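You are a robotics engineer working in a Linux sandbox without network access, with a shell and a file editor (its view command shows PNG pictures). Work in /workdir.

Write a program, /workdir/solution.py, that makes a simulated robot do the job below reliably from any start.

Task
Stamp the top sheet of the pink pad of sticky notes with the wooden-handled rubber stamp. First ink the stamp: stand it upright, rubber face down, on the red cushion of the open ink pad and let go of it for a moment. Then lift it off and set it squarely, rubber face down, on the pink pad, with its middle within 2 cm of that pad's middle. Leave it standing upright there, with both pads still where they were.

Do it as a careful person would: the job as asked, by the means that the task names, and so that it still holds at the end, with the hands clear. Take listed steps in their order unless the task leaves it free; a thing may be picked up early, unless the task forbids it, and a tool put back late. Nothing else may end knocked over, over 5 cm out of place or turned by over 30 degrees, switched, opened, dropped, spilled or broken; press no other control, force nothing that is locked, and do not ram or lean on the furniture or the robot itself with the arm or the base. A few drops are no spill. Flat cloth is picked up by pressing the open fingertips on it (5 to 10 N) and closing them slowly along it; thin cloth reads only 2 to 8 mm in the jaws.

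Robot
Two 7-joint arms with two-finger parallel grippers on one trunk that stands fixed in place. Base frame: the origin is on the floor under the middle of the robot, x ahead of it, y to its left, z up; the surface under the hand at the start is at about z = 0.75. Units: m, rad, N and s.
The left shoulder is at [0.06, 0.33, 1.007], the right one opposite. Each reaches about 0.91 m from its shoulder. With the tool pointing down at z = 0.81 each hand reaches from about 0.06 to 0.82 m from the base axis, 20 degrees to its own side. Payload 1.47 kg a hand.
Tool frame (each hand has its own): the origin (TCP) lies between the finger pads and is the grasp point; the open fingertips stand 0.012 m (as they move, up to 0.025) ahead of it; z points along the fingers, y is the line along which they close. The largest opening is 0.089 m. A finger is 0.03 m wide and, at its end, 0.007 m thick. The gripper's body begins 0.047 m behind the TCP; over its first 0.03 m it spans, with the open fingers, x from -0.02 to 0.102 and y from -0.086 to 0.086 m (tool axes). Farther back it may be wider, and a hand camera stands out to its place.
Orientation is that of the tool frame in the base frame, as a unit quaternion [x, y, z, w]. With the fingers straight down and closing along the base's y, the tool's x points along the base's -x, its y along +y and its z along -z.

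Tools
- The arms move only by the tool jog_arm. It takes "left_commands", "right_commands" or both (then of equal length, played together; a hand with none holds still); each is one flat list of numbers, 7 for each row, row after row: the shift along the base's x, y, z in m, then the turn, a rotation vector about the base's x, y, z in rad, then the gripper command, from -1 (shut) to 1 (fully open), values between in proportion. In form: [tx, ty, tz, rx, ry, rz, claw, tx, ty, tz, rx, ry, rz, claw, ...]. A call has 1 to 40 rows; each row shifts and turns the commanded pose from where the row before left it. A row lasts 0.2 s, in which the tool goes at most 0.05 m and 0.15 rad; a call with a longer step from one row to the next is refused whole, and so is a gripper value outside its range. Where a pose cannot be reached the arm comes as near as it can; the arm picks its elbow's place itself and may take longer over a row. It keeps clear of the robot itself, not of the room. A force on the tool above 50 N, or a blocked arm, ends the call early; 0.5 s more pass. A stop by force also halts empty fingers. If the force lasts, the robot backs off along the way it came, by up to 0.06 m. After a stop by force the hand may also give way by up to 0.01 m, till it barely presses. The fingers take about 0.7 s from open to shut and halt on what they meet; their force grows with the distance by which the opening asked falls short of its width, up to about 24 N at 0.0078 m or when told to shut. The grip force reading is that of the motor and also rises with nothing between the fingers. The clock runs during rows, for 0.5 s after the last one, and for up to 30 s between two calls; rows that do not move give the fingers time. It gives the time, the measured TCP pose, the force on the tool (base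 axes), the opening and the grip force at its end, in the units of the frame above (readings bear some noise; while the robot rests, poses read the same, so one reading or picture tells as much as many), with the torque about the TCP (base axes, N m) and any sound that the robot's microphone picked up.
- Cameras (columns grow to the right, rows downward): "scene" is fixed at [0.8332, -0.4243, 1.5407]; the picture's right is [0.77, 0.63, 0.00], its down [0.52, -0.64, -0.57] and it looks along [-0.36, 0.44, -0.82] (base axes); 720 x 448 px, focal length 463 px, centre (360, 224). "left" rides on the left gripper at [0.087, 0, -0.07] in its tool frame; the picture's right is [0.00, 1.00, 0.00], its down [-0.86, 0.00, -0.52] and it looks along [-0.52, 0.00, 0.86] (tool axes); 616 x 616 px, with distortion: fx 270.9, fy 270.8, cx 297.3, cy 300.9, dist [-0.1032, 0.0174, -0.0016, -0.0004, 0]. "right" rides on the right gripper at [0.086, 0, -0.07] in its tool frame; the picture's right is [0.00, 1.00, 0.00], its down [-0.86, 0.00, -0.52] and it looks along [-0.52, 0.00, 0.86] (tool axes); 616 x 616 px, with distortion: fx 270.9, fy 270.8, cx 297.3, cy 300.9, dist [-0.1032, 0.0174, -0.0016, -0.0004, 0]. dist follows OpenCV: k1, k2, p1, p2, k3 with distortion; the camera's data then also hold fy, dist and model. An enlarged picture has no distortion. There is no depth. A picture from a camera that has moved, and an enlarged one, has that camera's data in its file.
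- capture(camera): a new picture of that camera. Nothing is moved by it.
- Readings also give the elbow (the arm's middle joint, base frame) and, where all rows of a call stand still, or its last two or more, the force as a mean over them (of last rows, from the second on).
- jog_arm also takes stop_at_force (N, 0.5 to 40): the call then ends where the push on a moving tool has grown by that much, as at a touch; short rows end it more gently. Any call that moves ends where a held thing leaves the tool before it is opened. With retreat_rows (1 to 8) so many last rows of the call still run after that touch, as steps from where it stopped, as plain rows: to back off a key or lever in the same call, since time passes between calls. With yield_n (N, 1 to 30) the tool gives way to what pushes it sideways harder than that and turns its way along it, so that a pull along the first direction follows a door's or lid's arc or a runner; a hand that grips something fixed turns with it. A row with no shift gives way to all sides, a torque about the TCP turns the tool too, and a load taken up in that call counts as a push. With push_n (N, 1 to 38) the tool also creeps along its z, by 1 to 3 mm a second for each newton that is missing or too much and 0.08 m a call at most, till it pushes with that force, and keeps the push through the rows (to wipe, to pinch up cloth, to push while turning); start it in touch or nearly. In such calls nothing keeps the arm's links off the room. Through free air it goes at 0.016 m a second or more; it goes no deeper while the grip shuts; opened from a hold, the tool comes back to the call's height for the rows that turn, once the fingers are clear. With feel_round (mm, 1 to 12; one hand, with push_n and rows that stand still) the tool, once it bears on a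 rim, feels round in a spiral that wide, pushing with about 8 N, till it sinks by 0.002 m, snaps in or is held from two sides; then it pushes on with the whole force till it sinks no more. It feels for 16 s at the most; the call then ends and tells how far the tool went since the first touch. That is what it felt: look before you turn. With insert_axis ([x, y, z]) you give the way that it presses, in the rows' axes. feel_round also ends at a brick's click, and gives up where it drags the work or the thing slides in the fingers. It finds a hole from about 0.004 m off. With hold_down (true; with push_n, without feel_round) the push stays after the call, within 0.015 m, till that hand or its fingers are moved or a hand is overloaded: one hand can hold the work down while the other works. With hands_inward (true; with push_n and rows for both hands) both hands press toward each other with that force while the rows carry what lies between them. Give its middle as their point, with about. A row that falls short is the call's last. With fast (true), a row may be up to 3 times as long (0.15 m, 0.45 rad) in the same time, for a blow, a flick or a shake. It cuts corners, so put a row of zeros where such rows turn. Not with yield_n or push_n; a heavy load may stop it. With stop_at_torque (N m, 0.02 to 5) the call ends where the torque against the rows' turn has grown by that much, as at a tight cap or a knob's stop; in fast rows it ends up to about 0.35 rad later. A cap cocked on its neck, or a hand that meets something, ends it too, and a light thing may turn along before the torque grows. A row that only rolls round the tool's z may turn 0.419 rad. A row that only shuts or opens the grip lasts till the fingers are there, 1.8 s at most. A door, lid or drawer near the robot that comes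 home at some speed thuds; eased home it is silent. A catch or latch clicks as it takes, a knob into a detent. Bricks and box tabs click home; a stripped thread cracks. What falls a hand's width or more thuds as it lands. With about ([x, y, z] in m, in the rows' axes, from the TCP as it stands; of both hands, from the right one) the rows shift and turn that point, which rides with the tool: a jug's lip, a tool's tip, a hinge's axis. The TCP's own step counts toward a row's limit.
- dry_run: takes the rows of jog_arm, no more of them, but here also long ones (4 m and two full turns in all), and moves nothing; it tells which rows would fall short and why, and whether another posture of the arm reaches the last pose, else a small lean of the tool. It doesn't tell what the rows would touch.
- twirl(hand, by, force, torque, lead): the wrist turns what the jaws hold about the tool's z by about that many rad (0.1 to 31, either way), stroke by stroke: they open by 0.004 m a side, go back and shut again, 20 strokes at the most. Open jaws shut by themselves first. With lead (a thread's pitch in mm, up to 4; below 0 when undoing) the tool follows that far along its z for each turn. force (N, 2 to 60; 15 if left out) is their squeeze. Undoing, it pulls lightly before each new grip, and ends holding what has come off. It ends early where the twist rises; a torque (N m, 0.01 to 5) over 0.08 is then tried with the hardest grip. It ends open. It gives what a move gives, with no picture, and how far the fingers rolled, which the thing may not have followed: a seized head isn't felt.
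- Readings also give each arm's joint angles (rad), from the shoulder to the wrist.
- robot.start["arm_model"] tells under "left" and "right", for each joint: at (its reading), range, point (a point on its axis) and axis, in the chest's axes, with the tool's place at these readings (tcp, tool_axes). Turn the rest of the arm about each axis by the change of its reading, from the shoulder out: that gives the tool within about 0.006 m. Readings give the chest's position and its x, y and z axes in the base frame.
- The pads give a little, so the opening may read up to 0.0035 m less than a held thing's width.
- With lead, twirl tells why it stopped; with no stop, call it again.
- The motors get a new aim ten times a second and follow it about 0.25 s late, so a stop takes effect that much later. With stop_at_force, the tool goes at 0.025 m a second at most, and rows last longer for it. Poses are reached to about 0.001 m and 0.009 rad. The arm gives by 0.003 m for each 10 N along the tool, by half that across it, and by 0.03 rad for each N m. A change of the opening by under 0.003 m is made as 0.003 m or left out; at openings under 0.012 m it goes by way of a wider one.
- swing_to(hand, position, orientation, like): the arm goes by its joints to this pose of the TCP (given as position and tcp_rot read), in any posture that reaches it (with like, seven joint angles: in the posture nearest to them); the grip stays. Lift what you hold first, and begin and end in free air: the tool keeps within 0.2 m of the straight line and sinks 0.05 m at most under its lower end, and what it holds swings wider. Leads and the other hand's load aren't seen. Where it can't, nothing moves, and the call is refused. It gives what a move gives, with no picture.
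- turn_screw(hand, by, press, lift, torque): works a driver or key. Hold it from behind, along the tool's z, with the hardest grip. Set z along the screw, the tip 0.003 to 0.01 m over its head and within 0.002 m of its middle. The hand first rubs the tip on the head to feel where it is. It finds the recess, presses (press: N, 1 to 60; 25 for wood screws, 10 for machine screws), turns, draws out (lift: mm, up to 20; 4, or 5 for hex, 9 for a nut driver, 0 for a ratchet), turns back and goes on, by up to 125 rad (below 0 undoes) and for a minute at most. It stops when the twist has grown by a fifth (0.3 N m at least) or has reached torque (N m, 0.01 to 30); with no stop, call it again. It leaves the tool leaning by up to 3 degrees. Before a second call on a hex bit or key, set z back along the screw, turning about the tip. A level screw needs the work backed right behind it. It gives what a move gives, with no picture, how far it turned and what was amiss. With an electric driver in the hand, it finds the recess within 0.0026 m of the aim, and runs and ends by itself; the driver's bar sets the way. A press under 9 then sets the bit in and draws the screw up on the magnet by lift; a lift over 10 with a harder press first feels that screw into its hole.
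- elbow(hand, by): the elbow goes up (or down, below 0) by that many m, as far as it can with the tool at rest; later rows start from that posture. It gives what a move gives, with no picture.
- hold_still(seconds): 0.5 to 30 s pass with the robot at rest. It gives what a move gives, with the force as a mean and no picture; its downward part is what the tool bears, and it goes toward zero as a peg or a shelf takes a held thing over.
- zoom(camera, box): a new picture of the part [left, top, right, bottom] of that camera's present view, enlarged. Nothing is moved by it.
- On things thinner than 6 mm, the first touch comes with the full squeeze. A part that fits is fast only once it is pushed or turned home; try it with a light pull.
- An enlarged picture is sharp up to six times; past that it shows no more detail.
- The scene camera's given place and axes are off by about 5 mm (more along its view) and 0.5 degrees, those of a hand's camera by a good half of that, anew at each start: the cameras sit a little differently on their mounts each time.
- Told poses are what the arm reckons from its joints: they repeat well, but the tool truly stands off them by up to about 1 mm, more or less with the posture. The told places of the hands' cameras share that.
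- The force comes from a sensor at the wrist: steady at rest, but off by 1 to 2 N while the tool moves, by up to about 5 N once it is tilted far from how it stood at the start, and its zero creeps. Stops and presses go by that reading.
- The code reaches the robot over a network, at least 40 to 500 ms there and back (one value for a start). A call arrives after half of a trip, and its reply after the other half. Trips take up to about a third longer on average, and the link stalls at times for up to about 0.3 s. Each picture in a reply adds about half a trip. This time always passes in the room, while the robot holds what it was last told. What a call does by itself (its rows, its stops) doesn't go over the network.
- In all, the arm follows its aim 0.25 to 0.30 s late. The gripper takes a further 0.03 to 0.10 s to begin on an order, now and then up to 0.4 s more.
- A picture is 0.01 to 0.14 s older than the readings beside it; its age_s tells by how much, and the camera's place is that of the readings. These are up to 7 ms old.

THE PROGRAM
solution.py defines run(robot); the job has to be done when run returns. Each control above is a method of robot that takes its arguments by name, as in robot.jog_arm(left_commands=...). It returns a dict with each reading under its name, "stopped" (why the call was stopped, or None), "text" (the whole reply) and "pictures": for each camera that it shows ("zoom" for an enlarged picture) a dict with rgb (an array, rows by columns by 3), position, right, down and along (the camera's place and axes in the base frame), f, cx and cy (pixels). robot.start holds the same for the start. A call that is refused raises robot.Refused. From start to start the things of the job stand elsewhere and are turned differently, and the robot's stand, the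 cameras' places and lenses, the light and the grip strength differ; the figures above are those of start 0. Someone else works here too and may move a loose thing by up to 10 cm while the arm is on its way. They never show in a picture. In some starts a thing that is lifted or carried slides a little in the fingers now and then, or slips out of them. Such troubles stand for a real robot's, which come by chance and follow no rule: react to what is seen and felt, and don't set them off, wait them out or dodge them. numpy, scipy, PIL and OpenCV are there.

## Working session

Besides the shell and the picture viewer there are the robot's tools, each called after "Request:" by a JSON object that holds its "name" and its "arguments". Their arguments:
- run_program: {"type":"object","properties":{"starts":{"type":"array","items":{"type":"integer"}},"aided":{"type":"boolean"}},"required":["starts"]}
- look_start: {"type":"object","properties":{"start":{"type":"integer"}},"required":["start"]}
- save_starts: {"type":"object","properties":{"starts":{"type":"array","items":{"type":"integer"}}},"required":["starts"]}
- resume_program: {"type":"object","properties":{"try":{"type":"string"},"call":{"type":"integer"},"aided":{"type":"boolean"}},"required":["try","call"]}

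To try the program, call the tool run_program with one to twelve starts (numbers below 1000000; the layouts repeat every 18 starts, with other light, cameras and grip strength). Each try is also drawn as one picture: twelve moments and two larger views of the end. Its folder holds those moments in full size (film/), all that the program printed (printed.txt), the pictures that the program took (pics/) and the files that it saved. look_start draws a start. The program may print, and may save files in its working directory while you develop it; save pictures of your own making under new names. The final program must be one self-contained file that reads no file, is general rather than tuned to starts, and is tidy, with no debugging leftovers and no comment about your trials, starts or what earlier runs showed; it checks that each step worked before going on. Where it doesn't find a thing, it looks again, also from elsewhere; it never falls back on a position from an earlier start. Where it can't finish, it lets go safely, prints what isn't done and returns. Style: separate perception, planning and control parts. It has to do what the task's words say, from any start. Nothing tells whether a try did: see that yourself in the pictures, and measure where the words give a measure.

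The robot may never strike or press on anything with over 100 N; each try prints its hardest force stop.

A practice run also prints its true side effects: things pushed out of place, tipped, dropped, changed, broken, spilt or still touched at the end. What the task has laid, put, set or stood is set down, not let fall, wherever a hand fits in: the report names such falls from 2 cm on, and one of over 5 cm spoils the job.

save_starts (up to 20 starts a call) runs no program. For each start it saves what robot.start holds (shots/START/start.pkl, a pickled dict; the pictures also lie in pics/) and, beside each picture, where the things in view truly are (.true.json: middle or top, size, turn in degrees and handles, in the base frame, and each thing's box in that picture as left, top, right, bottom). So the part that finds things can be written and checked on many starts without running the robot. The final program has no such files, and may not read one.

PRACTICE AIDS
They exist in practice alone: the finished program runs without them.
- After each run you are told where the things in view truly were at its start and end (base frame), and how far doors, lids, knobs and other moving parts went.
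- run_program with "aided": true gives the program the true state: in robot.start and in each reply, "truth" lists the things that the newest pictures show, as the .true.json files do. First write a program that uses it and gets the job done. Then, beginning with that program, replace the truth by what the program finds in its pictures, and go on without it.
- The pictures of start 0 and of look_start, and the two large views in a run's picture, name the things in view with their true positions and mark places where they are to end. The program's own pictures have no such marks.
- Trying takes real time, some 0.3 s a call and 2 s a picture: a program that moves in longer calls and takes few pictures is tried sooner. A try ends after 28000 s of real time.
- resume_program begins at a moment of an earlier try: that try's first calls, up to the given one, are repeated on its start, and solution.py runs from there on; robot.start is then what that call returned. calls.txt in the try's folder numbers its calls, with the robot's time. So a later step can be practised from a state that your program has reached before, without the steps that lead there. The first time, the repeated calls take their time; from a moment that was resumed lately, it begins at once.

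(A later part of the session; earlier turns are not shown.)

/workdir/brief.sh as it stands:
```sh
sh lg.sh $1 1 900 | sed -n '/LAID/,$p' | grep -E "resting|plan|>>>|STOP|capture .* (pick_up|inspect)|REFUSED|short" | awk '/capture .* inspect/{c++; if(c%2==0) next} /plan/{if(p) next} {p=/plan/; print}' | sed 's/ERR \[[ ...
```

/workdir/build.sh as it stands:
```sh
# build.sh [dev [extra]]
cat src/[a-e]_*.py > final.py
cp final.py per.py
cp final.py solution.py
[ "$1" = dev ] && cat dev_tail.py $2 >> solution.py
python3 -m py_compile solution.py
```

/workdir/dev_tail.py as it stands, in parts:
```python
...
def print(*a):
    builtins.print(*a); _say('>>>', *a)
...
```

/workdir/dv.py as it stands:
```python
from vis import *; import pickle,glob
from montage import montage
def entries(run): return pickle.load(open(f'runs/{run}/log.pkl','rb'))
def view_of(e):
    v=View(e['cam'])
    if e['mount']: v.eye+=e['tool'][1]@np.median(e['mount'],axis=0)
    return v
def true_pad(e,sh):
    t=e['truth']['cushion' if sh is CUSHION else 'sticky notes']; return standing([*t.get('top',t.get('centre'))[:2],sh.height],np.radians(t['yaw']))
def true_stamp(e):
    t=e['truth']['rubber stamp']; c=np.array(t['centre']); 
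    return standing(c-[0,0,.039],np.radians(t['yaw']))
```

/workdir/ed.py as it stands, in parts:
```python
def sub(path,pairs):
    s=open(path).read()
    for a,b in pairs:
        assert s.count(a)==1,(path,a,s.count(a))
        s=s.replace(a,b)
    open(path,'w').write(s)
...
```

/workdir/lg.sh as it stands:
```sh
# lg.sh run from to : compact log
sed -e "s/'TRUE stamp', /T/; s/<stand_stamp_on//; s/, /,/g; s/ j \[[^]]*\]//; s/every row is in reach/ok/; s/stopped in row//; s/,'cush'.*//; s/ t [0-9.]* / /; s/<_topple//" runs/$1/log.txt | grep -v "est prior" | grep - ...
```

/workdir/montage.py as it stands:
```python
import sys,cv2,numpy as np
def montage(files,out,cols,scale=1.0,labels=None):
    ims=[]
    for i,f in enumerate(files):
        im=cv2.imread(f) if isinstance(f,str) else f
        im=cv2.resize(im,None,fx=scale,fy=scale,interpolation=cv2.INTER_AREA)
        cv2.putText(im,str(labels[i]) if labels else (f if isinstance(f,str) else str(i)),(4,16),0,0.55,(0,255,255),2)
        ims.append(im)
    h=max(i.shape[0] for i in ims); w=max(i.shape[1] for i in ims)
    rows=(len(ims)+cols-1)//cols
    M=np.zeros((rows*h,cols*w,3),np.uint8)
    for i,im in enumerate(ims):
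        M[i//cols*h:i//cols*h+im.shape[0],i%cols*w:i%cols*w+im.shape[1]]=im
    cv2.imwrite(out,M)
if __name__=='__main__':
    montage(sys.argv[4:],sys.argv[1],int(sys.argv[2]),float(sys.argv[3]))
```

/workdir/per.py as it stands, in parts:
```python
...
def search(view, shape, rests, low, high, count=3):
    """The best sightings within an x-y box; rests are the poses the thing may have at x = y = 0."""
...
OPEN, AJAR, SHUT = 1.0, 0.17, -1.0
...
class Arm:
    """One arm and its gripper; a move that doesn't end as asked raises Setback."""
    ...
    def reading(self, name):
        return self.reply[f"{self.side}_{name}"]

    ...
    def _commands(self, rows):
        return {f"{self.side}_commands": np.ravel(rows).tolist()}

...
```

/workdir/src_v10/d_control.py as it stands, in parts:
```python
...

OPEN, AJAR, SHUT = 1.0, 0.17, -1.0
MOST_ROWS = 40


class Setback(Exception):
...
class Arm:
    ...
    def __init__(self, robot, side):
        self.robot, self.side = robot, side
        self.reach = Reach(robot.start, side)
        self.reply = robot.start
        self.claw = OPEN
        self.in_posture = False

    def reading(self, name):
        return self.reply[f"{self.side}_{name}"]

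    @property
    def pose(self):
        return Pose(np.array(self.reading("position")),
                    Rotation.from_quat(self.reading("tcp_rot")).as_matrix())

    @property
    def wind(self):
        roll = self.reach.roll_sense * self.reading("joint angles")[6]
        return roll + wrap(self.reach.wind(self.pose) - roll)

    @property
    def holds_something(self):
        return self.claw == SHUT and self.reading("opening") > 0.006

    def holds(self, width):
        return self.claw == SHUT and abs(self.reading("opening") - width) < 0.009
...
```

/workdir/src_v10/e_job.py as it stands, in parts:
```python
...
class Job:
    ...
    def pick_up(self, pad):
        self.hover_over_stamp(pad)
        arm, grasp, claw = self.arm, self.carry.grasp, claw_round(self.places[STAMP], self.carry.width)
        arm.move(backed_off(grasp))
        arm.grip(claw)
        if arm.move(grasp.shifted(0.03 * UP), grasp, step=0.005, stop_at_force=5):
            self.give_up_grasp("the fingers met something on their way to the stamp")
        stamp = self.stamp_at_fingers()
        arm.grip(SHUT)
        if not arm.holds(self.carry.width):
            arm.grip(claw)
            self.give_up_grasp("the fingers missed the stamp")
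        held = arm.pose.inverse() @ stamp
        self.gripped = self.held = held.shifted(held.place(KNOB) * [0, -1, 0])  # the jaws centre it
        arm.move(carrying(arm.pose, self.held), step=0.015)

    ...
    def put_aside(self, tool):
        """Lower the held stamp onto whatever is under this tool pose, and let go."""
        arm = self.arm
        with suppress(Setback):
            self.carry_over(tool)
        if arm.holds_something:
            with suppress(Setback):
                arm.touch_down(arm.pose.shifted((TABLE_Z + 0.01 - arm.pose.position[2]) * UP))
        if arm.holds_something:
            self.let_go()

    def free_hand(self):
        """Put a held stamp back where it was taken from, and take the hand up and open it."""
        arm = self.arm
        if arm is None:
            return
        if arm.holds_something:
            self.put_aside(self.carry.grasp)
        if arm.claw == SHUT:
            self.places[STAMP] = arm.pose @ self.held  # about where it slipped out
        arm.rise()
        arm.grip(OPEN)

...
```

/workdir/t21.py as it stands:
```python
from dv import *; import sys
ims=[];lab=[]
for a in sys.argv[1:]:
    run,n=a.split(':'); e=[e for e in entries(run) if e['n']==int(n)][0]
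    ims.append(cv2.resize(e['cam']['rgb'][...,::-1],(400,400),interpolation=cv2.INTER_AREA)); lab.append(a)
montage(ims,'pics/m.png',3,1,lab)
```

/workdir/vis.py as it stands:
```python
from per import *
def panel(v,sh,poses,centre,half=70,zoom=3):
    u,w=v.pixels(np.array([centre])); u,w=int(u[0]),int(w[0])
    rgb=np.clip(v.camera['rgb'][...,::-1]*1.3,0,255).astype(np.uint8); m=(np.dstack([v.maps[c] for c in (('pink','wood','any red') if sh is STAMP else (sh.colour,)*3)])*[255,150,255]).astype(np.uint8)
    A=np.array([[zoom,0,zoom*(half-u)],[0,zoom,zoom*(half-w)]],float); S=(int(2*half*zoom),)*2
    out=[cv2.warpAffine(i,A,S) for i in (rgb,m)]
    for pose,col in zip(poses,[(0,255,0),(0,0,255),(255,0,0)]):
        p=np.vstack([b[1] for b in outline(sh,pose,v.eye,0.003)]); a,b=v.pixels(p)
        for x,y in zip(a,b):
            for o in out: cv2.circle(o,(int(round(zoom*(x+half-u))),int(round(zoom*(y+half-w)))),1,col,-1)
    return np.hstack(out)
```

```bash
cd /workdir; for s in 252 255; do echo "== $s"; sh brief.sh 022_start$s 70 | cut -c1-120; done; grep -h "plan" runs/022_start25[368]/log.txt | awk '{print $3,$4,$5}' | uniq
```

```text
== 252
>>> Trying again: laid
45 capture right inspect (T[0.581,0.045,0.779],-102.0,125,[0.577,0.027,0.766]
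 est resting stamp [0.574,0.04,0.749] yaw 106 tilt 0 knob err [-3,13,44] true tilt 125 score 0.30
 plan right w31 crowded 0 heading -30 lean 20->20 wind 1.99->2.44 slack 0.120 0.048 cost 0.70
>>> Trying again: the stamp is not between the fingers
60 capture right inspect (T[0.581,0.045,0.779],-102.0,125,[0.577,0.027,0.766]
 est resting stamp [0.574,0.043,0.758] yaw 105 tilt 0 knob err [-3,16,53] true tilt 125 score 0.34
 plan right w31 crowded 0 heading -30 lean 20->20 wind 1.99->2.45 slack 0.118 0.050 cost 0.67
>>> Trying again: the fingers missed the stamp
80 capture right inspect (T[0.582,0.006,0.772],-84.0,108,[0.585,-0.015,0.766]
 est resting stamp [0.581,0.041,0.784] yaw 95 tilt 105 knob err [2,-2,2] true tilt 108 score 0.52
 plan right w31 crowded 0 heading -100 lean -65->41 wind 0.87->1.68 slack 0.209 0.039 cost 1.88
96 jog_a r carry_over<put_aside [0.59,-0.031,0.864] open 0.0 16.9 F [0.0,0.3,-0.1] STOP 23 (right hand): the held thing 
>>> Trying again: the fallen stamp needs another grip
101 capture right inspect (T[0.606,-0.054,0.789],140.0,0,[0.606,-0.054,0.811]
 est resting stamp [0.607,-0.054,0.754] yaw 140 tilt 0 knob err [1,0,4] true tilt 0 score 0.80
 plan right w31 crowded 0 heading 80 lean 20->20 wind -2.21->-2.51 slack 0.157 0.054 cost 0.71
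116 jog_a r carry_over<hover_over [0.608,-0.06,0.858] open 0.0 22.5 F [0.2,-0.2,0.0] STOP 1 (right hand): the held thing
>>> Trying again: 1 (right hand): the held thing left the tool; the commanded pose is now the measured one
121 capture right inspect (T[0.553,-0.104,0.766],134.0,89,[0.538,-0.12,0.766]
 est resting stamp [0.582,-0.079,0.765] yaw 136 tilt 89 knob err [1,-1,1] true tilt 89 score 0.67
 plan right w31 crowded 0 heading -150 lean -65->24 wind 0.11->1.65 slack 0.337 0.049 cost 1.12
138 jog_a r carry_over<hover_over [0.53,-0.128,0.864] open 0.0 22.6 F [-0.6,0.0,0.0] STOP 1 (right hand): the held thing
>>> Trying again: 1 (right hand): the held thing left the tool; the commanded pose is now the measured one
143 capture right inspect (T[0.528,-0.129,0.766],117.0,89,[0.547,-0.119,0.766]
 est resting stamp [0.495,-0.147,0.767] yaw 4 tilt 91 knob err [2,-1,0] true tilt 89 score 0.66
 plan right w60 crowded 0 heading -150 lean 0->0 wind 0.12->-2.55 slack 0.244 0.163 cost 1.08
157 jog_a r put_aside [0.563,-0.082,0.786] open 0.0624 27.5 F [0.0,0.4,0.7] STOP 20 
>>> Trying again: the fallen stamp needs another grip
164 capture right inspect (T[0.549,-0.104,0.766],-32.0,89,[0.537,-0.123,0.766]
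 est resting stamp [0.571,-0.073,0.766] yaw 25 tilt 88 knob err [1,-1,2] true tilt 89 score 0.67
 plan right w31 crowded 0 heading -130 lean -65->23 wind 0.48->1.61 slack 0.342 0.019 cost 1.88
184 jog_a r put_on [0.764,-0.136,0.834] open 0.0304 27.6 F [-0.1,0.5,0.4] STOP 9 
>>> Done: the inked stamp stands on the pink pad.
== 255
>>> Trying again: laid
33 capture right inspect (T[0.618,0.178,0.803],-69.0,0,[0.618,0.178,0.825]
 est resting stamp [0.618,0.177,0.765] yaw 111 tilt 0 knob err [0,-1,1] true tilt 0 score 0.95
 plan right w31 crowded 0 heading 80 lean 30->30 wind -2.48->-1.69 slack 0.060 0.199 cost 0.98
48 jog_a r carry_over<hover_over [0.591,-0.21,0.859] open 0.0 23.0 F [-0.2,0.2,0.6] STOP 17 (right hand): the held thing
>>> Trying again: 17 (right hand): the held thing left the tool; the commanded pose is now the measured one
53 capture right inspect (T[0.628,-0.081,0.772],55.0,108,[0.64,-0.064,0.766]
 est resting stamp [0.607,-0.112,0.785] yaw -126 tilt 108 knob err [1,-1,0] true tilt 108 score 0.80
 plan right w30 crowded 0 heading -130 lean 0->0 wind 0.49->2.58 slack 0.128 0.092 cost 1.09
67 jog_a r carry_over<put_aside [0.627,-0.098,0.877] open 0.0 22.5 F [-0.4,0.7,0.2] STOP 11 (right hand): the held thing
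>>> Trying again: the fallen stamp needs another grip
72 capture right inspect (T[0.679,-0.105,0.766],170.0,89,[0.675,-0.127,0.766]
 est resting stamp [0.686,-0.068,0.766] yaw -90 tilt 90 knob err [1,-1,-1] true tilt 89 score 0.66
 plan right w31 crowded 0 heading -100 lean -65->25 wind 1.09->1.93 slack 0.133 0.231 cost 0.76
89 jog_a r carry_over<hover_over [0.634,-0.19,0.864] open 0.0 17.2 F [-0.3,0.4,0.1] STOP 11 (right hand): the held thing
>>> Trying again: 11 (right hand): the held thing left the tool; the commanded pose is now the measured one
94 capture right inspect (T[0.628,-0.209,0.766],138.0,89,[0.643,-0.192,0.766]
 est resting stamp [0.605,-0.235,0.771] yaw -31 tilt 95 knob err [2,2,-1] true tilt 89 score 0.64
 plan right w60 crowded 0 heading 50 lean 0->0 wind -2.45->-0.46 slack 0.164 0.117 cost 1.04
110 jog_a r put_aside [0.641,-0.158,0.794] open 0.0621 27.0 F [-0.1,0.4,-0.4] STOP 20 
>>> Trying again: the fallen stamp needs another grip
117 capture right inspect (T[0.607,-0.151,0.766],-101.0,89,[0.586,-0.147,0.766]
 est resting stamp [0.645,-0.16,0.766] yaw -17 tilt 90 knob err [-1,-1,1] true tilt 89 score 0.65
 plan right w31 crowded 0 heading 170 lean -65->25 wind -0.52->-1.20 slack 0.307 0.152 cost 0.78
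132 jog_a r pick_up [0.574,-0.146,0.866] open 0.0 22.5 F [-0.2,0.0,0.5] STOP 6 (right hand): the held thing left the too
>>> Trying again: 6 (right hand): the held thing left the tool; the commanded pose is now the measured one
137 capture right inspect (T[0.579,-0.118,0.766],-83.0,89,[0.557,-0.121,0.766]
 est resting stamp [0.617,-0.115,0.765] yaw -76 tilt 89 knob err [0,-1,0] true tilt 89 score 0.70
 plan right w31 crowded 0 heading -170 lean -65->24 wind -0.23->0.39 slack 0.328 0.083 cost 0.73
149 jog_a r pick_up [0.548,-0.122,0.778] open 0.052 0.0 F [0.2,0.1,2.1] STOP 22 
>>> Trying again: the fingers met something on their way to the stamp
154 capture right inspect (T[0.579,-0.118,0.766],-83.0,89,[0.557,-0.121,0.766]
 est resting stamp [0.615,-0.115,0.765] yaw -101 tilt 87 knob err [-3,-1,3] true tilt 89 score 0.66
 plan right w31 crowded 0 heading -160 lean -65->22 wind -0.05->-1.12 slack 0.319 0.195 cost 0.93
169 jog_a r pick_up [0.547,-0.125,0.844] open 0.0 20.5 F [0.0,-0.2,0.7] STOP 5 (right hand): the held thing left the too
>>> Trying again: 5 (right hand): the held thing left the tool; the commanded pose is now the measured one
174 capture right inspect (T[0.576,-0.121,0.766],-85.0,89,[0.554,-0.123,0.766]
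 est resting stamp [0.615,-0.119,0.767] yaw 13 tilt 90 knob err [0,-1,0] true tilt 89 score 0.65
 plan right w31 crowded 0 heading -160 lean -65->26 wind -0.05->-1.21 slack 0.319 0.205 cost 1.12
194 jog_a r put_on [0.584,-0.297,0.833] open 0.0304 27.8 F [0.2,0.0,0.9] STOP 9 
>>> Done: the inked stamp stands on the pink pad.
w31 crowded 0
w60 crowded 1
w31 crowded 0
w60 crowded 1
w31 crowded 0
w60 crowded 1
w31 crowded 0
```

```bash
cd /workdir; cat > t27.py <<'E'
from dv import *; import sys
for run in sys.argv[1:]:
    last=None; print(run)
    for e in entries(run):
        p=e['truth'].get('marker pen'); s=e['truth']['rubber stamp']; k=p and (p['centre'],p['yaw'])
        if k!=last: print('  ',e['n'],e['tag'],k,'stamp',s['centre'],s['handles'][0]); last=k
E
python3 t27.py 022_start252 021_start250 021_start248 021_start246 020_start236; python3 t21.py 022_start252:45 022_start252:47 022_start252:121 022_start252:123 022_start252:143 022_start255:137
```

```text
022_start252
   5 hover_over_stamp<pick_up ([0.515, -0.162, 0.759], -86.0) stamp [0.581, -0.066, 0.789] [0.581, -0.066, 0.811]
   121 inspect<stand_stamp_on ([0.5, -0.166, 0.758], -73.0) stamp [0.553, -0.104, 0.766] [0.538, -0.12, 0.766]
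   143 inspect<stand_stamp_on ([0.486, -0.176, 0.758], -54.0) stamp [0.528, -0.129, 0.766] [0.547, -0.119, 0.766]
021_start250
   5 hover_over_stamp<pick_up ([0.442, -0.07, 0.759], -86.0) stamp [0.676, 0.076, 0.789] [0.676, 0.076, 0.811]
   40 inspect<stand_stamp_on ([0.428, -0.071, 0.758], -85.0) stamp [0.479, -0.059, 0.766] [0.459, -0.068, 0.766]
021_start248
   5 hover_over_stamp<pick_up ([0.565, -0.162, 0.759], -86.0) stamp [0.668, -0.13, 0.789] [0.668, -0.13, 0.811]
   18 inspect<stand_stamp_on ([0.556, -0.165, 0.759], -73.0) stamp [0.588, -0.107, 0.766] [0.571, -0.093, 0.766]
   50 stamp_at_fingers<pick_up ([0.556, -0.165, 0.758], -73.0) stamp [0.601, -0.116, 0.766] [0.585, -0.102, 0.766]
   55 check_hold<hover_over ([0.556, -0.165, 0.759], -73.0) stamp [0.613, 0.132, 0.833] [0.614, 0.132, 0.855]
021_start246
   5 hover_over_stamp<pick_up ([0.515, -0.192, 0.759], -86.0) stamp [0.632, -0.228, 0.789] [0.632, -0.228, 0.811]
   18 inspect<stand_stamp_on ([0.512, -0.192, 0.759], -80.0) stamp [0.555, -0.146, 0.766] [0.536, -0.137, 0.766]
020_start236
   5 hover_over_stamp<pick_up ([0.381, -0.12, 0.759], -86.0) stamp [0.608, 0.014, 0.789] [0.608, 0.014, 0.811]
   50 inspect<stand_stamp_on ([0.397, -0.119, 0.76], -86.0) stamp [0.358, -0.106, 0.769] [0.355, -0.128, 0.765]
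   68 inspect<stand_stamp_on ([0.397, -0.118, 0.76], -86.0) stamp [0.358, -0.106, 0.769] [0.355, -0.128, 0.765]
```

View /workdir/pics/m.png

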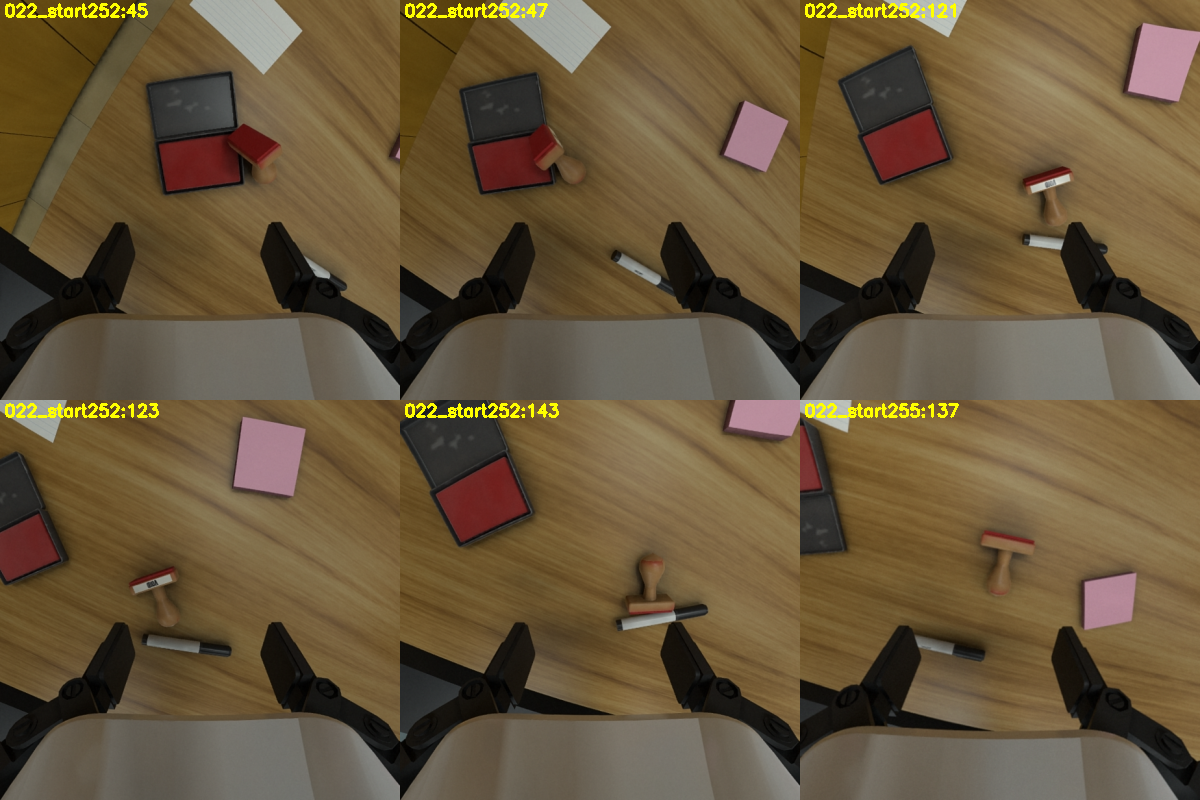

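```bash
cd /workdir; cat > t28.py <<'E'
import glob,re,sys,numpy as np
for f in sorted(sum((glob.glob(f'runs/{p}/log.txt') for p in sys.argv[1:]),[])):
    slip=None
    for l in open(f):
        m=re.search(r'plan \w+ (w\d+)?.*lean (-?\d+)->',l)
        if m: plan=('block' if m[1] in('w60','w30') else 'lying' if int(m[2])<-40 else 'upright')+m[2]
        if 'jog_a' in l and 'left the tool' in l and not slip: slip=(plan,eval(re.search(r'(\[[^]]*\]) j',l)[1]),l.split()[0],re.search(r'row (\d+)',l)[1])
        m=re.search(r"capture.*'TRUE stamp', (\[[^]]*\]), ([-\d.]+), (\d+)",l)
        if m and slip:
            d=np.subtract(eval(m[1]),slip[1])[:2]; print(f.split('/')[1],slip[2],slip[0],'row',slip[3],'z',slip[1][2],'dist %.0f'%(np.hypot(*d)*1000),'tilt',m[3]); slip=None
E
python3 t28.py '0[12]*' | sort -k3,3 | column -t
```

```text
bash: column: command not found
```

```bash
cd /workdir; python3 t28.py '0[12]*' | sort -k3,3
```

```text
021_start247 71 block0 row 6 z 0.86 dist 11 tilt 89
021_start248 32 block0 row 5 z 0.853 dist 16 tilt 89
021_start249 54 block0 row 6 z 0.873 dist 22 tilt 104
022_start255 67 block0 row 11 z 0.877 dist 52 tilt 89
012_start5 33 lying-55 row 18 z 0.863 dist 48 tilt 89
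021_start243 92 lying-60 row 6 z 0.866 dist 10 tilt 0
012_start14 12 lying-65 row 23 z 0.839 dist 48 tilt 0
014_start209 11 lying-65 row 3 z 0.853 dist 39 tilt 89
015_start19 32 lying-65 row 7 z 0.866 dist 38 tilt 89
016_start209 12 lying-65 row 8 z 0.858 dist 65 tilt 89
016_start212 56 lying-65 row 28 z 0.863 dist 56 tilt 89
016_start212 76 lying-65 row 1 z 0.864 dist 27 tilt 89
016_start213 55 lying-65 row 10 z 0.865 dist 80 tilt 89
016_start219 39 lying-65 row 20 z 0.863 dist 20 tilt 0
018_start228 32 lying-65 row 6 z 0.864 dist 14 tilt 89
019_start228 47 lying-65 row 16 z 0.865 dist 23 tilt 89
020_start241 96 lying-65 row 6 z 0.864 dist 17 tilt 89
021_start245 77 lying-65 row 10 z 0.866 dist 85 tilt 89
021_start246 55 lying-65 row 6 z 0.865 dist 16 tilt 0
022_start252 138 lying-65 row 1 z 0.864 dist 2 tilt 89
022_start252 96 lying-65 row 23 z 0.864 dist 28 tilt 0
022_start255 132 lying-65 row 6 z 0.866 dist 28 tilt 89
022_start255 169 lying-65 row 5 z 0.844 dist 29 tilt 89
022_start255 89 lying-65 row 11 z 0.864 dist 20 tilt 89
013_start19 33 upright10 row 11 z 0.856 dist 84 tilt 0
013_start22 57 upright10 row 15 z 0.856 dist 69 tilt 89
014_start211 80 upright10 row 12 z 0.857 dist 66 tilt 0
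015_start19 13 upright10 row 7 z 0.897 dist 147 tilt 89
016_start209 64 upright10 row 16 z 0.858 dist 51 tilt 89
018_start228 13 upright10 row 1 z 0.859 dist 65 tilt 89
019_start228 104 upright10 row 7 z 0.857 dist 53 tilt 0
019_start228 13 upright10 row 16 z 0.858 dist 48 tilt 89
021_start247 13 upright10 row 6 z 0.857 dist 21 tilt 0
017_start223 66 upright15 row 29 z 0.871 dist 103 tilt 89
017_start223 46 upright20 row 13 z 0.858 dist 82 tilt 89
022_start252 116 upright20 row 1 z 0.858 dist 70 tilt 89
013_start201 33 upright25 row 16 z 0.856 dist 79 tilt 108
013_start22 13 upright25 row 6 z 0.856 dist 42 tilt 89
015_start201 34 upright25 row 10 z 0.898 dist 34 tilt 89
022_start255 48 upright25 row 17 z 0.859 dist 134 tilt 108
```

```bash
cd /workdir; cat > dev_light.py <<'E'

# dev: lighter squeeze
_grip, _rows0 = Arm.grip, Arm._rows
def grip(self, claw):
    self.eased = None if claw != SHUT else getattr(self, 'eased', None)
    _grip(self, claw)
    if claw == SHUT and self.reading('opening') > 0.02:
        self.eased = (self.reading('opening') - 0.003) / 0.089 * 2 - 1
        self.reply = self.robot.jog_arm(**self._commands([[0.0] * 6 + [self.eased]] * 2))
def rows(self, *a):
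    R = _rows0(self, *a)
    return [[*r[:6], self.eased] for r in R] if getattr(self, 'eased', None) is not None else R
Arm.grip, Arm._rows = grip, rows
Arm.holds = lambda self, w: self.claw == SHUT and abs(self.reading('opening') - w) < 0.009 and self.reading('finger_force') > 3
Arm.holds_something = property(lambda self: self.claw == SHUT and self.reading('opening') > 0.006 and self.reading('finger_force') > 3)
E
sh build.sh dev dev_light.py
```

```text
(no output)
```

Request:
{"name": "run_program", "arguments": {"starts": [22,228,247,255,252,201], "aided": true}}

```text
start 22: the program ran to its end; ended at 101 s after 64 calls; force stops 0; side effects: none; picture: runs/023_start22/film.png
truly, at the start (base frame, m): rubber stamp middle [0.762, -0.101, 0.789], turned -85.0 degrees; ink pad top [0.559, 0.093, 0.764], turned 123.0 degrees; sticky notes middle [0.573, -0.458, 0.755], turned -46.0 degrees; marker pen middle [0.515, -0.25, 0.759], turned -86.0 degrees; ink pad middle [0.529, 0.073, 0.758], turned 123.0 degrees
truly, at the end (base frame, m): rubber stamp middle [0.571, -0.461, 0.799], turned -45.0 degrees; ink pad top [0.559, 0.093, 0.764], turned 123.0 degrees; sticky notes middle [0.573, -0.458, 0.755], turned -46.0 degrees; marker pen middle [0.515, -0.25, 0.759], turned -86.0 degrees; red cord middle [0.792, -0.804, 1.011]
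Trying again: stopped in row 21 (right hand): the held thing left the tool; the commanded pose is now the measured one
Done: the inked stamp stands on the pink pad.

start 228: the program ran to its end; ended at 114 s after 65 calls; force stops 0; side effects: none; picture: runs/023_start228/film.png
truly, at the start (base frame, m): rubber stamp middle [0.632, -0.228, 0.789], turned -85.0 degrees; ink pad top [0.553, 0.136, 0.764], turned -57.0 degrees; sticky notes middle [0.677, -0.07, 0.755], turned -99.0 degrees; ink pad middle [0.583, 0.156, 0.758], turned -57.0 degrees; marker pen middle [0.515, -0.192, 0.759], turned -86.0 degrees; order card middle [0.718, 0.165, 0.75], its own corners [[0.685, 0.231, 0.75], [0.676, 0.104, 0.75], [0.751, 0.099, 0.75], [0.76, 0.226, 0.75]], 100% lying open
truly, at the end (base frame, m): rubber stamp middle [0.677, -0.069, 0.799], turned -98.0 degrees; ink pad top [0.553, 0.136, 0.764], turned -57.0 degrees; sticky notes middle [0.677, -0.07, 0.755], turned -99.0 degrees; marker pen middle [0.515, -0.192, 0.759], turned -86.0 degrees; ink pad middle [0.583, 0.156, 0.758], turned -57.0 degrees; order card middle [0.718, 0.165, 0.75], its own corners [[0.685, 0.231, 0.75], [0.676, 0.104, 0.75], [0.751, 0.099, 0.75], [0.76, 0.226, 0.75]], 100% lying open
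Trying again: stopped in row 8 (right hand): the held thing left the tool; the commanded pose is now the measured one
Done: the inked stamp stands on the pink pad.

start 247: the program ran to its end; ended at 98 s after 69 calls; force stops 0; side effects: none; picture: runs/023_start247/film.png
truly, at the start (base frame, m): rubber stamp middle [0.513, -0.055, 0.789], turned -85.0 degrees; ink pad top [0.601, 0.059, 0.764], turned 9.0 degrees; sticky notes middle [0.689, -0.281, 0.755], turned 52.0 degrees; ink pad middle [0.595, 0.095, 0.758], turned 9.0 degrees; marker pen middle [0.459, -0.07, 0.759], turned -86.0 degrees; order card middle [0.718, 0.165, 0.75], its own corners [[0.685, 0.231, 0.75], [0.676, 0.104, 0.75], [0.751, 0.099, 0.75], [0.76, 0.226, 0.75]], 100% lying open
truly, at the end (base frame, m): rubber stamp middle [0.686, -0.282, 0.799], turned 54.0 degrees; ink pad top [0.601, 0.059, 0.764], turned 9.0 degrees; sticky notes middle [0.689, -0.281, 0.755], turned 52.0 degrees; marker pen middle [0.459, -0.07, 0.759], turned -86.0 degrees; ink pad middle [0.595, 0.095, 0.758], turned 9.0 degrees
Trying again: stopped in row 12 (right hand): the held thing left the tool; the commanded pose is now the measured one
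Done: the inked stamp stands on the pink pad.

start 255: the program ran to its end; ended at 79 s after 48 calls; force stops 0; side effects: none; picture: runs/023_start255/film.png
truly, at the start (base frame, m): rubber stamp middle [0.698, 0.026, 0.789], turned -85.0 degrees; ink pad top [0.619, 0.178, 0.764], turned 110.0 degrees; sticky notes middle [0.579, -0.282, 0.755], turned 118.0 degrees; marker pen middle [0.432, -0.07, 0.759], turned -86.0 degrees; ink pad middle [0.585, 0.166, 0.758], turned 110.0 degrees; order card middle [0.718, 0.165, 0.75], its own corners [[0.685, 0.231, 0.75], [0.676, 0.104, 0.75], [0.751, 0.099, 0.75], [0.76, 0.226, 0.75]], 100% lying open
truly, at the end (base frame, m): rubber stamp middle [0.579, -0.281, 0.799], turned -150.0 degrees; ink pad top [0.619, 0.178, 0.764], turned 110.0 degrees; sticky notes middle [0.579, -0.282, 0.755], turned 118.0 degrees; marker pen middle [0.432, -0.07, 0.759], turned -86.0 degrees
Done: the inked stamp stands on the pink pad.

start 252: the program ran to its end; ended at 66 s after 44 calls; force stops 0; side effects: none; picture: runs/023_start252/film.png
truly, at the start (base frame, m): rubber stamp middle [0.581, -0.066, 0.789], turned -85.0 degrees; ink pad top [0.535, 0.1, 0.764], turned -45.0 degrees; sticky notes middle [0.769, -0.144, 0.755], turned -160.0 degrees; marker pen middle [0.515, -0.162, 0.759], turned -86.0 degrees; ink pad middle [0.561, 0.126, 0.758], turned -45.0 degrees; order card middle [0.718, 0.165, 0.75], its own corners [[0.685, 0.231, 0.75], [0.676, 0.104, 0.75], [0.751, 0.099, 0.75], [0.76, 0.226, 0.75]], 100% lying open
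truly, at the end (base frame, m): rubber stamp middle [0.771, -0.145, 0.799], turned -70.0 degrees; ink pad top [0.535, 0.1, 0.764], turned -45.0 degrees; sticky notes middle [0.769, -0.144, 0.755], turned -160.0 degrees; marker pen middle [0.515, -0.162, 0.759], turned -86.0 degrees; order card middle [0.718, 0.165, 0.75], its own corners [[0.685, 0.231, 0.75], [0.676, 0.104, 0.75], [0.751, 0.099, 0.75], [0.76, 0.226, 0.75]], 100% lying open; ink pad middle [0.561, 0.126, 0.758], turned -45.0 degrees
Done: the inked stamp stands on the pink pad.

start 201: the program ran to its end; ended at 75 s after 44 calls; force stops 0; side effects: none; picture: runs/023_start201/film.png
truly, at the start (base frame, m): rubber stamp middle [0.698, 0.026, 0.789], turned -85.0 degrees; ink pad top [0.619, 0.178, 0.764], turned 110.0 degrees; sticky notes middle [0.579, -0.282, 0.755], turned 118.0 degrees; marker pen middle [0.432, -0.07, 0.759], turned -86.0 degrees; ink pad middle [0.585, 0.166, 0.758], turned 110.0 degrees; order card middle [0.718, 0.165, 0.75], its own corners [[0.685, 0.231, 0.75], [0.676, 0.104, 0.75], [0.751, 0.099, 0.75], [0.76, 0.226, 0.75]], 100% lying open
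truly, at the end (base frame, m): rubber stamp middle [0.58, -0.284, 0.799], turned -153.0 degrees; ink pad top [0.619, 0.178, 0.764], turned 110.0 degrees; sticky notes middle [0.579, -0.282, 0.755], turned 118.0 degrees; marker pen middle [0.432, -0.07, 0.759], turned -86.0 degrees
Done: the inked stamp stands on the pink pad.
```

```bash
cd /workdir; python3 t28.py '023*'; sh lg.sh 023_start228 1 900 | grep -E "jog_a . (pick_up|carry_over|put_on|free)" | head -14
```

```text
023_start22 36 upright10 row 21 z 0.859 dist 42 tilt 0
023_start228 35 upright10 row 8 z 0.858 dist 42 tilt 0
023_start247 35 upright10 row 12 z 0.859 dist 54 tilt 0
7 jog_a r pick_up [0.618,-0.22,0.893] open 0.0888 0.1 F [0.0,-0.5,-0.3] 
8 jog_a r pick_up [0.63,-0.226,0.813] open 0.0888 0.1 F [0.3,-0.3,-0.4] 
10 jog_a r pick_up [0.63,-0.226,0.814] open 0.0312 28.1 F [0.1,-0.3,-0.2] 
11 jog_a r pick_up [0.63,-0.226,0.814] open 0.0312 5.3 F [0.2,-0.3,-0.5] 
12 jog_a r pick_up [0.63,-0.226,0.859] open 0.0312 5.3 F [0.2,-0.4,-0.7] 
14 jog_a r carry_over<hover_over [0.545,0.132,0.857] open 0.0312 4.5 F [1.0,-0.9,-0.2] 
16 jog_a r carry_over<hover_over [0.551,0.134,0.857] open 0.0312 5.2 F [0.1,-0.2,-0.4] 
17 jog_a r put_on [0.552,0.133,0.827] open 0.0312 5.5 F [0.2,-0.7,-0.7] STOP  8 (right hand): the force on the tool changed by as much as was asked; t
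18 jog_a r put_on [0.553,0.133,0.827] open 0.0312 5.0 F [-0.3,-0.9,1.0] 
23 jog_a r free_hand [0.538,0.133,0.97] open 0.0888 0.0 F [0.3,-0.6,-0.8] 
28 jog_a r pick_up [0.54,0.134,0.907] open 0.0888 0.1 F [-0.1,-0.6,-0.4] 
29 jog_a r pick_up [0.552,0.132,0.828] open 0.0888 0.0 F [0.4,0.1,-0.3] 
31 jog_a r pick_up [0.552,0.132,0.828] open 0.0312 28.2 F [0.4,-0.3,-0.3] 
32 jog_a r pick_up [0.552,0.132,0.828] open 0.0312 5.1 F [0.4,-0.1,-0.3] 
```

```bash
cd /workdir; sh lg.sh 023_start228 1 900 | grep -A2 "left the tool" | head -3; python3 - <<'E'
from ed import *
sub('src/d_control.py',[
('''OPEN, AJAR, SHUT = 1.0, 0.17, -1.0
''','''OPEN, AJAR, SHUT = 1.0, 0.17, -1.0
WIDEST = 0.089
SQUEEZE = 0.004  # by which the opening asked falls short of the held width: about 8 N
'''),
('''        self.claw = OPEN
        self.in_posture''','''        self.claw = OPEN
        self.pinching = False
        self.in_posture'''),
('''    @property
    def holds_something(self):
        return self.claw == SHUT and self.reading("opening") > 0.006

    def holds(self, width):
        return self.claw == SHUT and abs(self.reading("opening") - width) < 0.009

''',''),
('''    def grip(self, claw):
        if claw != self.claw:
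            self.claw = claw
            self.reply = self.robot.jog_arm(**self._commands([[0.0] * 6 + [claw]]))
''','''    def grip(self, claw):
        self.pinching = False
        if claw != self.claw:
            self.claw = claw
            self.reply = self.robot.jog_arm(**self._commands([[0.0] * 6 + [claw]]))

    def pinch(self):
        """Shut the fingers, then ease off: a hard squeeze would fling a round knob that slips."""
        self.grip(SHUT)
        self.grip(max(2 * (self.reading("opening") - SQUEEZE) / WIDEST - 1, SHUT))
        self.pinching = True

    def holds(self, width=None):
        """Whether the fingers hold something, or something of this width; a slack grip is renewed."""
        if self.pinching and self.reading("finger_force") < 3:
            self.pinch()
        opening = self.reading("opening")
        return self.pinching and (opening > 0.006 if width is None else abs(opening - width) < 0.009)
'''),
])
s=open('src/e_job.py').read()
s=s.replace('arm.holds_something','arm.holds()').replace('        arm.grip(SHUT)\n','        arm.pinch()\n').replace('if arm.claw == SHUT:','if arm.pinching:')
open('src/e_job.py','w').write(s)
E
grep -n "SHUT\|holds_something" src/*.py dev_topple.py dev_crowd.py dev_mislead.py; sh build.sh dev dev_topple.py
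```

```text
35 jog_a r carry_over<hover_over [0.626,0.002,0.858] open 0.0283 0.1 F [-0.4,0.1,-0.4] STOP  8 (right hand): the held thing left the tool; the command
>>> Trying again:  8 (right hand): the held thing left the tool; the commanded pose is now the measured one
36 jog_a r free_hand [0.626,0.002,0.968] open 0.0283 0.0 F [0.0,-0.3,-0.2] 
src/d_control.py:3:OPEN, AJAR, SHUT = 1.0, 0.17, -1.0
src/d_control.py:92:        self.grip(SHUT)
src/d_control.py:93:        self.grip(max(2 * (self.reading("opening") - SQUEEZE) / WIDEST - 1, SHUT))
```

Request:
{"name": "run_program", "arguments": {"starts": [255,252,247,212,213,209,249,260], "aided": true}}

```text
start 255: the program ran to its end; ended at 104 s after 59 calls; force stops 0; side effects: none; picture: runs/024_start255/film.png
truly, at the start (base frame, m): rubber stamp middle [0.698, 0.026, 0.789], turned -85.0 degrees; ink pad top [0.619, 0.178, 0.764], turned 110.0 degrees; sticky notes middle [0.579, -0.282, 0.755], turned 118.0 degrees; marker pen middle [0.432, -0.07, 0.759], turned -86.0 degrees; ink pad middle [0.585, 0.166, 0.758], turned 110.0 degrees; order card middle [0.718, 0.165, 0.75], its own corners [[0.685, 0.231, 0.75], [0.676, 0.104, 0.75], [0.751, 0.099, 0.75], [0.76, 0.226, 0.75]], 100% lying open
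truly, at the end (base frame, m): rubber stamp middle [0.582, -0.284, 0.799], turned -61.0 degrees; ink pad top [0.619, 0.178, 0.764], turned 110.0 degrees; sticky notes middle [0.579, -0.282, 0.755], turned 118.0 degrees; marker pen middle [0.432, -0.07, 0.759], turned -86.0 degrees
laying no hand reaches both the stamp and the pink pad
Trying again: laid
Done: the inked stamp stands on the pink pad.

start 252: the program ran to its end; ended at 108 s after 64 calls; force stops 0; side effects: none; picture: runs/024_start252/film.png
truly, at the start (base frame, m): rubber stamp middle [0.581, -0.066, 0.789], turned -85.0 degrees; ink pad top [0.535, 0.1, 0.764], turned -45.0 degrees; sticky notes middle [0.769, -0.144, 0.755], turned -160.0 degrees; marker pen middle [0.515, -0.162, 0.759], turned -86.0 degrees; ink pad middle [0.561, 0.126, 0.758], turned -45.0 degrees; order card middle [0.718, 0.165, 0.75], its own corners [[0.685, 0.231, 0.75], [0.676, 0.104, 0.75], [0.751, 0.099, 0.75], [0.76, 0.226, 0.75]], 100% lying open
truly, at the end (base frame, m): rubber stamp middle [0.773, -0.145, 0.799], turned -70.0 degrees; ink pad top [0.536, 0.1, 0.764], turned -45.0 degrees; sticky notes middle [0.769, -0.144, 0.755], turned -160.0 degrees; marker pen middle [0.515, -0.162, 0.759], turned -86.0 degrees; order card middle [0.718, 0.165, 0.75], its own corners [[0.685, 0.231, 0.75], [0.676, 0.104, 0.75], [0.751, 0.099, 0.75], [0.76, 0.226, 0.75]], 100% lying open; ink pad middle [0.561, 0.126, 0.758], turned -45.0 degrees
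laying no hand reaches both the stamp and the pink pad
Trying again: laid
Done: the inked stamp stands on the pink pad.

start 247: the program ran to its end; ended at 88 s after 59 calls; force stops 0; side effects: none; picture: runs/024_start247/film.png
truly, at the start (base frame, m): rubber stamp middle [0.513, -0.055, 0.789], turned -85.0 degrees; ink pad top [0.601, 0.059, 0.764], turned 9.0 degrees; sticky notes middle [0.689, -0.281, 0.755], turned 52.0 degrees; ink pad middle [0.595, 0.095, 0.758], turned 9.0 degrees; marker pen middle [0.459, -0.07, 0.759], turned -86.0 degrees; order card middle [0.718, 0.165, 0.75], its own corners [[0.685, 0.231, 0.75], [0.676, 0.104, 0.75], [0.751, 0.099, 0.75], [0.76, 0.226, 0.75]], 100% lying open
truly, at the end (base frame, m): rubber stamp middle [0.691, -0.281, 0.799], turned -34.0 degrees; ink pad top [0.601, 0.059, 0.764], turned 9.0 degrees; sticky notes middle [0.689, -0.281, 0.755], turned 52.0 degrees; marker pen middle [0.459, -0.07, 0.759], turned -86.0 degrees; ink pad middle [0.595, 0.095, 0.758], turned 9.0 degrees
laying no hand reaches both the stamp and the pink pad
Trying again: laid
Done: the inked stamp stands on the pink pad.

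start 212: the program ran to its end; ended at 149 s after 85 calls; force stops 0; side effects: none; picture: runs/024_start212/film.png
truly, at the start (base frame, m): rubber stamp middle [0.668, -0.13, 0.789], turned -85.0 degrees; ink pad top [0.612, 0.13, 0.764], turned 36.0 degrees; sticky notes middle [0.82, -0.125, 0.755], turned -72.0 degrees; ink pad middle [0.59, 0.159, 0.758], turned 36.0 degrees; marker pen middle [0.565, -0.162, 0.759], turned -86.0 degrees; order card middle [0.768, 0.165, 0.75], its own corners [[0.735, 0.231, 0.75], [0.726, 0.104, 0.75], [0.801, 0.099, 0.75], [0.81, 0.226, 0.75]], 100% lying open
truly, at the end (base frame, m): rubber stamp middle [0.824, -0.128, 0.799], turned -154.0 degrees; ink pad top [0.612, 0.13, 0.764], turned 36.0 degrees; sticky notes middle [0.82, -0.125, 0.755], turned -72.0 degrees; marker pen middle [0.565, -0.162, 0.759], turned -86.0 degrees; order card middle [0.768, 0.165, 0.75], its own corners [[0.735, 0.231, 0.75], [0.726, 0.104, 0.75], [0.801, 0.099, 0.75], [0.81, 0.226, 0.75]], 100% lying open; ink pad middle [0.59, 0.159, 0.758], turned 36.0 degrees
Trying again: stopped in row 3 (right hand): the held thing left the tool; the commanded pose is now the measured one
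laying stopped in row 3 (right hand): the held thing left the tool; the commanded pose is now the measured one
Trying again: laid
Done: the inked stamp stands on the pink pad.

start 213: the program ran to its end; ended at 140 s after 88 calls; force stops 0; side effects: none; picture: runs/024_start213/film.png
truly, at the start (base frame, m): rubber stamp middle [0.566, -0.323, 0.789], turned -85.0 degrees; ink pad top [0.521, 0.046, 0.764], turned -177.0 degrees; sticky notes middle [0.624, -0.423, 0.755], turned 42.0 degrees; ink pad middle [0.523, 0.01, 0.758], turned -177.0 degrees; marker pen middle [0.515, -0.285, 0.759], turned -86.0 degrees; order card middle [0.718, 0.065, 0.75], its own corners [[0.685, 0.131, 0.75], [0.676, 0.004, 0.75], [0.751, -0.001, 0.75], [0.76, 0.126, 0.75]], 100% lying open
truly, at the end (base frame, m): rubber stamp middle [0.619, -0.423, 0.799], turned -133.0 degrees; ink pad top [0.521, 0.046, 0.764], turned -177.0 degrees; sticky notes middle [0.624, -0.423, 0.755], turned 42.0 degrees; marker pen middle [0.515, -0.285, 0.759], turned -86.0 degrees
Trying again: stopped in row 15 (right hand): the held thing left the tool; the commanded pose is now the measured one
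Trying again: laid
Done: the inked stamp stands on the pink pad.

start 209: the program ran to its end; ended at 189 s after 110 calls; force stops 0; side effects: none; picture: runs/024_start209/film.png
truly, at the start (base frame, m): rubber stamp middle [0.62, -0.12, 0.789], turned -85.0 degrees; ink pad top [0.508, 0.199, 0.764], turned -173.0 degrees; sticky notes middle [0.587, -0.221, 0.755], turned 113.0 degrees; ink pad middle [0.513, 0.163, 0.758], turned -173.0 degrees; marker pen middle [0.465, -0.124, 0.759], turned -86.0 degrees; order card middle [0.668, 0.165, 0.75], its own corners [[0.635, 0.231, 0.75], [0.626, 0.104, 0.75], [0.701, 0.099, 0.75], [0.71, 0.226, 0.75]], 100% lying open
truly, at the end (base frame, m): rubber stamp middle [0.588, -0.218, 0.799], turned 23.0 degrees; ink pad top [0.509, 0.198, 0.764], turned -173.0 degrees; sticky notes middle [0.587, -0.221, 0.755], turned 113.0 degrees; marker pen middle [0.465, -0.124, 0.759], turned -86.0 degrees; ink pad middle [0.513, 0.163, 0.758], turned -173.0 degrees; order card middle [0.668, 0.165, 0.75], its own corners [[0.635, 0.231, 0.75], [0.626, 0.104, 0.75], [0.701, 0.099, 0.75], [0.71, 0.226, 0.75]], 100% lying open
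Trying again: laid
Trying again: the fallen stamp needs another grip
Trying again: stopped in row 13 (right hand): the held thing left the tool; the commanded pose is now the measured one
Done: the inked stamp stands on the pink pad.

start 249: the program ran to its end; ended at 221 s after 116 calls; force stops 0; side effects: none; picture: runs/024_start249/film.png
truly, at the start (base frame, m): rubber stamp middle [0.566, -0.323, 0.789], turned -85.0 degrees; ink pad top [0.521, 0.046, 0.764], turned -177.0 degrees; sticky notes middle [0.624, -0.423, 0.755], turned 42.0 degrees; ink pad middle [0.523, 0.01, 0.758], turned -177.0 degrees; marker pen middle [0.515, -0.285, 0.759], turned -86.0 degrees; order card middle [0.718, 0.065, 0.75], its own corners [[0.685, 0.131, 0.75], [0.676, 0.004, 0.75], [0.751, -0.001, 0.75], [0.76, 0.126, 0.75]], 100% lying open
truly, at the end (base frame, m): rubber stamp middle [0.625, -0.421, 0.799], turned 42.0 degrees; ink pad top [0.521, 0.046, 0.764], turned -177.0 degrees; sticky notes middle [0.624, -0.423, 0.755], turned 42.0 degrees; marker pen middle [0.515, -0.285, 0.759], turned -86.0 degrees
Trying again: laid
Trying again: the fallen stamp needs another grip
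Trying again: stopped in row 12 (right hand): the held thing left the tool; the commanded pose is now the measured one
Done: the inked stamp stands on the pink pad.

start 260: the program ran to its end; ended at 125 s after 78 calls; force stops 0; side effects: none; picture: runs/024_start260/film.png
truly, at the start (base frame, m): rubber stamp middle [0.532, -0.088, 0.789], turned -85.0 degrees; ink pad top [0.544, 0.021, 0.764], turned 75.0 degrees; sticky notes middle [0.773, -0.27, 0.755], turned -141.0 degrees; ink pad middle [0.509, 0.031, 0.758], turned 75.0 degrees; marker pen middle [0.515, -0.275, 0.759], turned -86.0 degrees; order card middle [0.718, 0.065, 0.75], its own corners [[0.685, 0.131, 0.75], [0.676, 0.004, 0.75], [0.751, -0.001, 0.75], [0.76, 0.126, 0.75]], 100% lying open
truly, at the end (base frame, m): rubber stamp middle [0.772, -0.269, 0.799], turned -139.0 degrees; ink pad top [0.544, 0.022, 0.764], turned 75.0 degrees; sticky notes middle [0.773, -0.27, 0.755], turned -141.0 degrees; marker pen middle [0.515, -0.275, 0.759], turned -86.0 degrees; order card middle [0.718, 0.065, 0.75], its own corners [[0.685, 0.131, 0.75], [0.676, 0.004, 0.75], [0.751, -0.001, 0.75], [0.76, 0.126, 0.75]], 100% lying open; ink pad middle [0.509, 0.031, 0.758], turned 75.0 degrees
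Trying again: laid
Done: the inked stamp stands on the pink pad.
```

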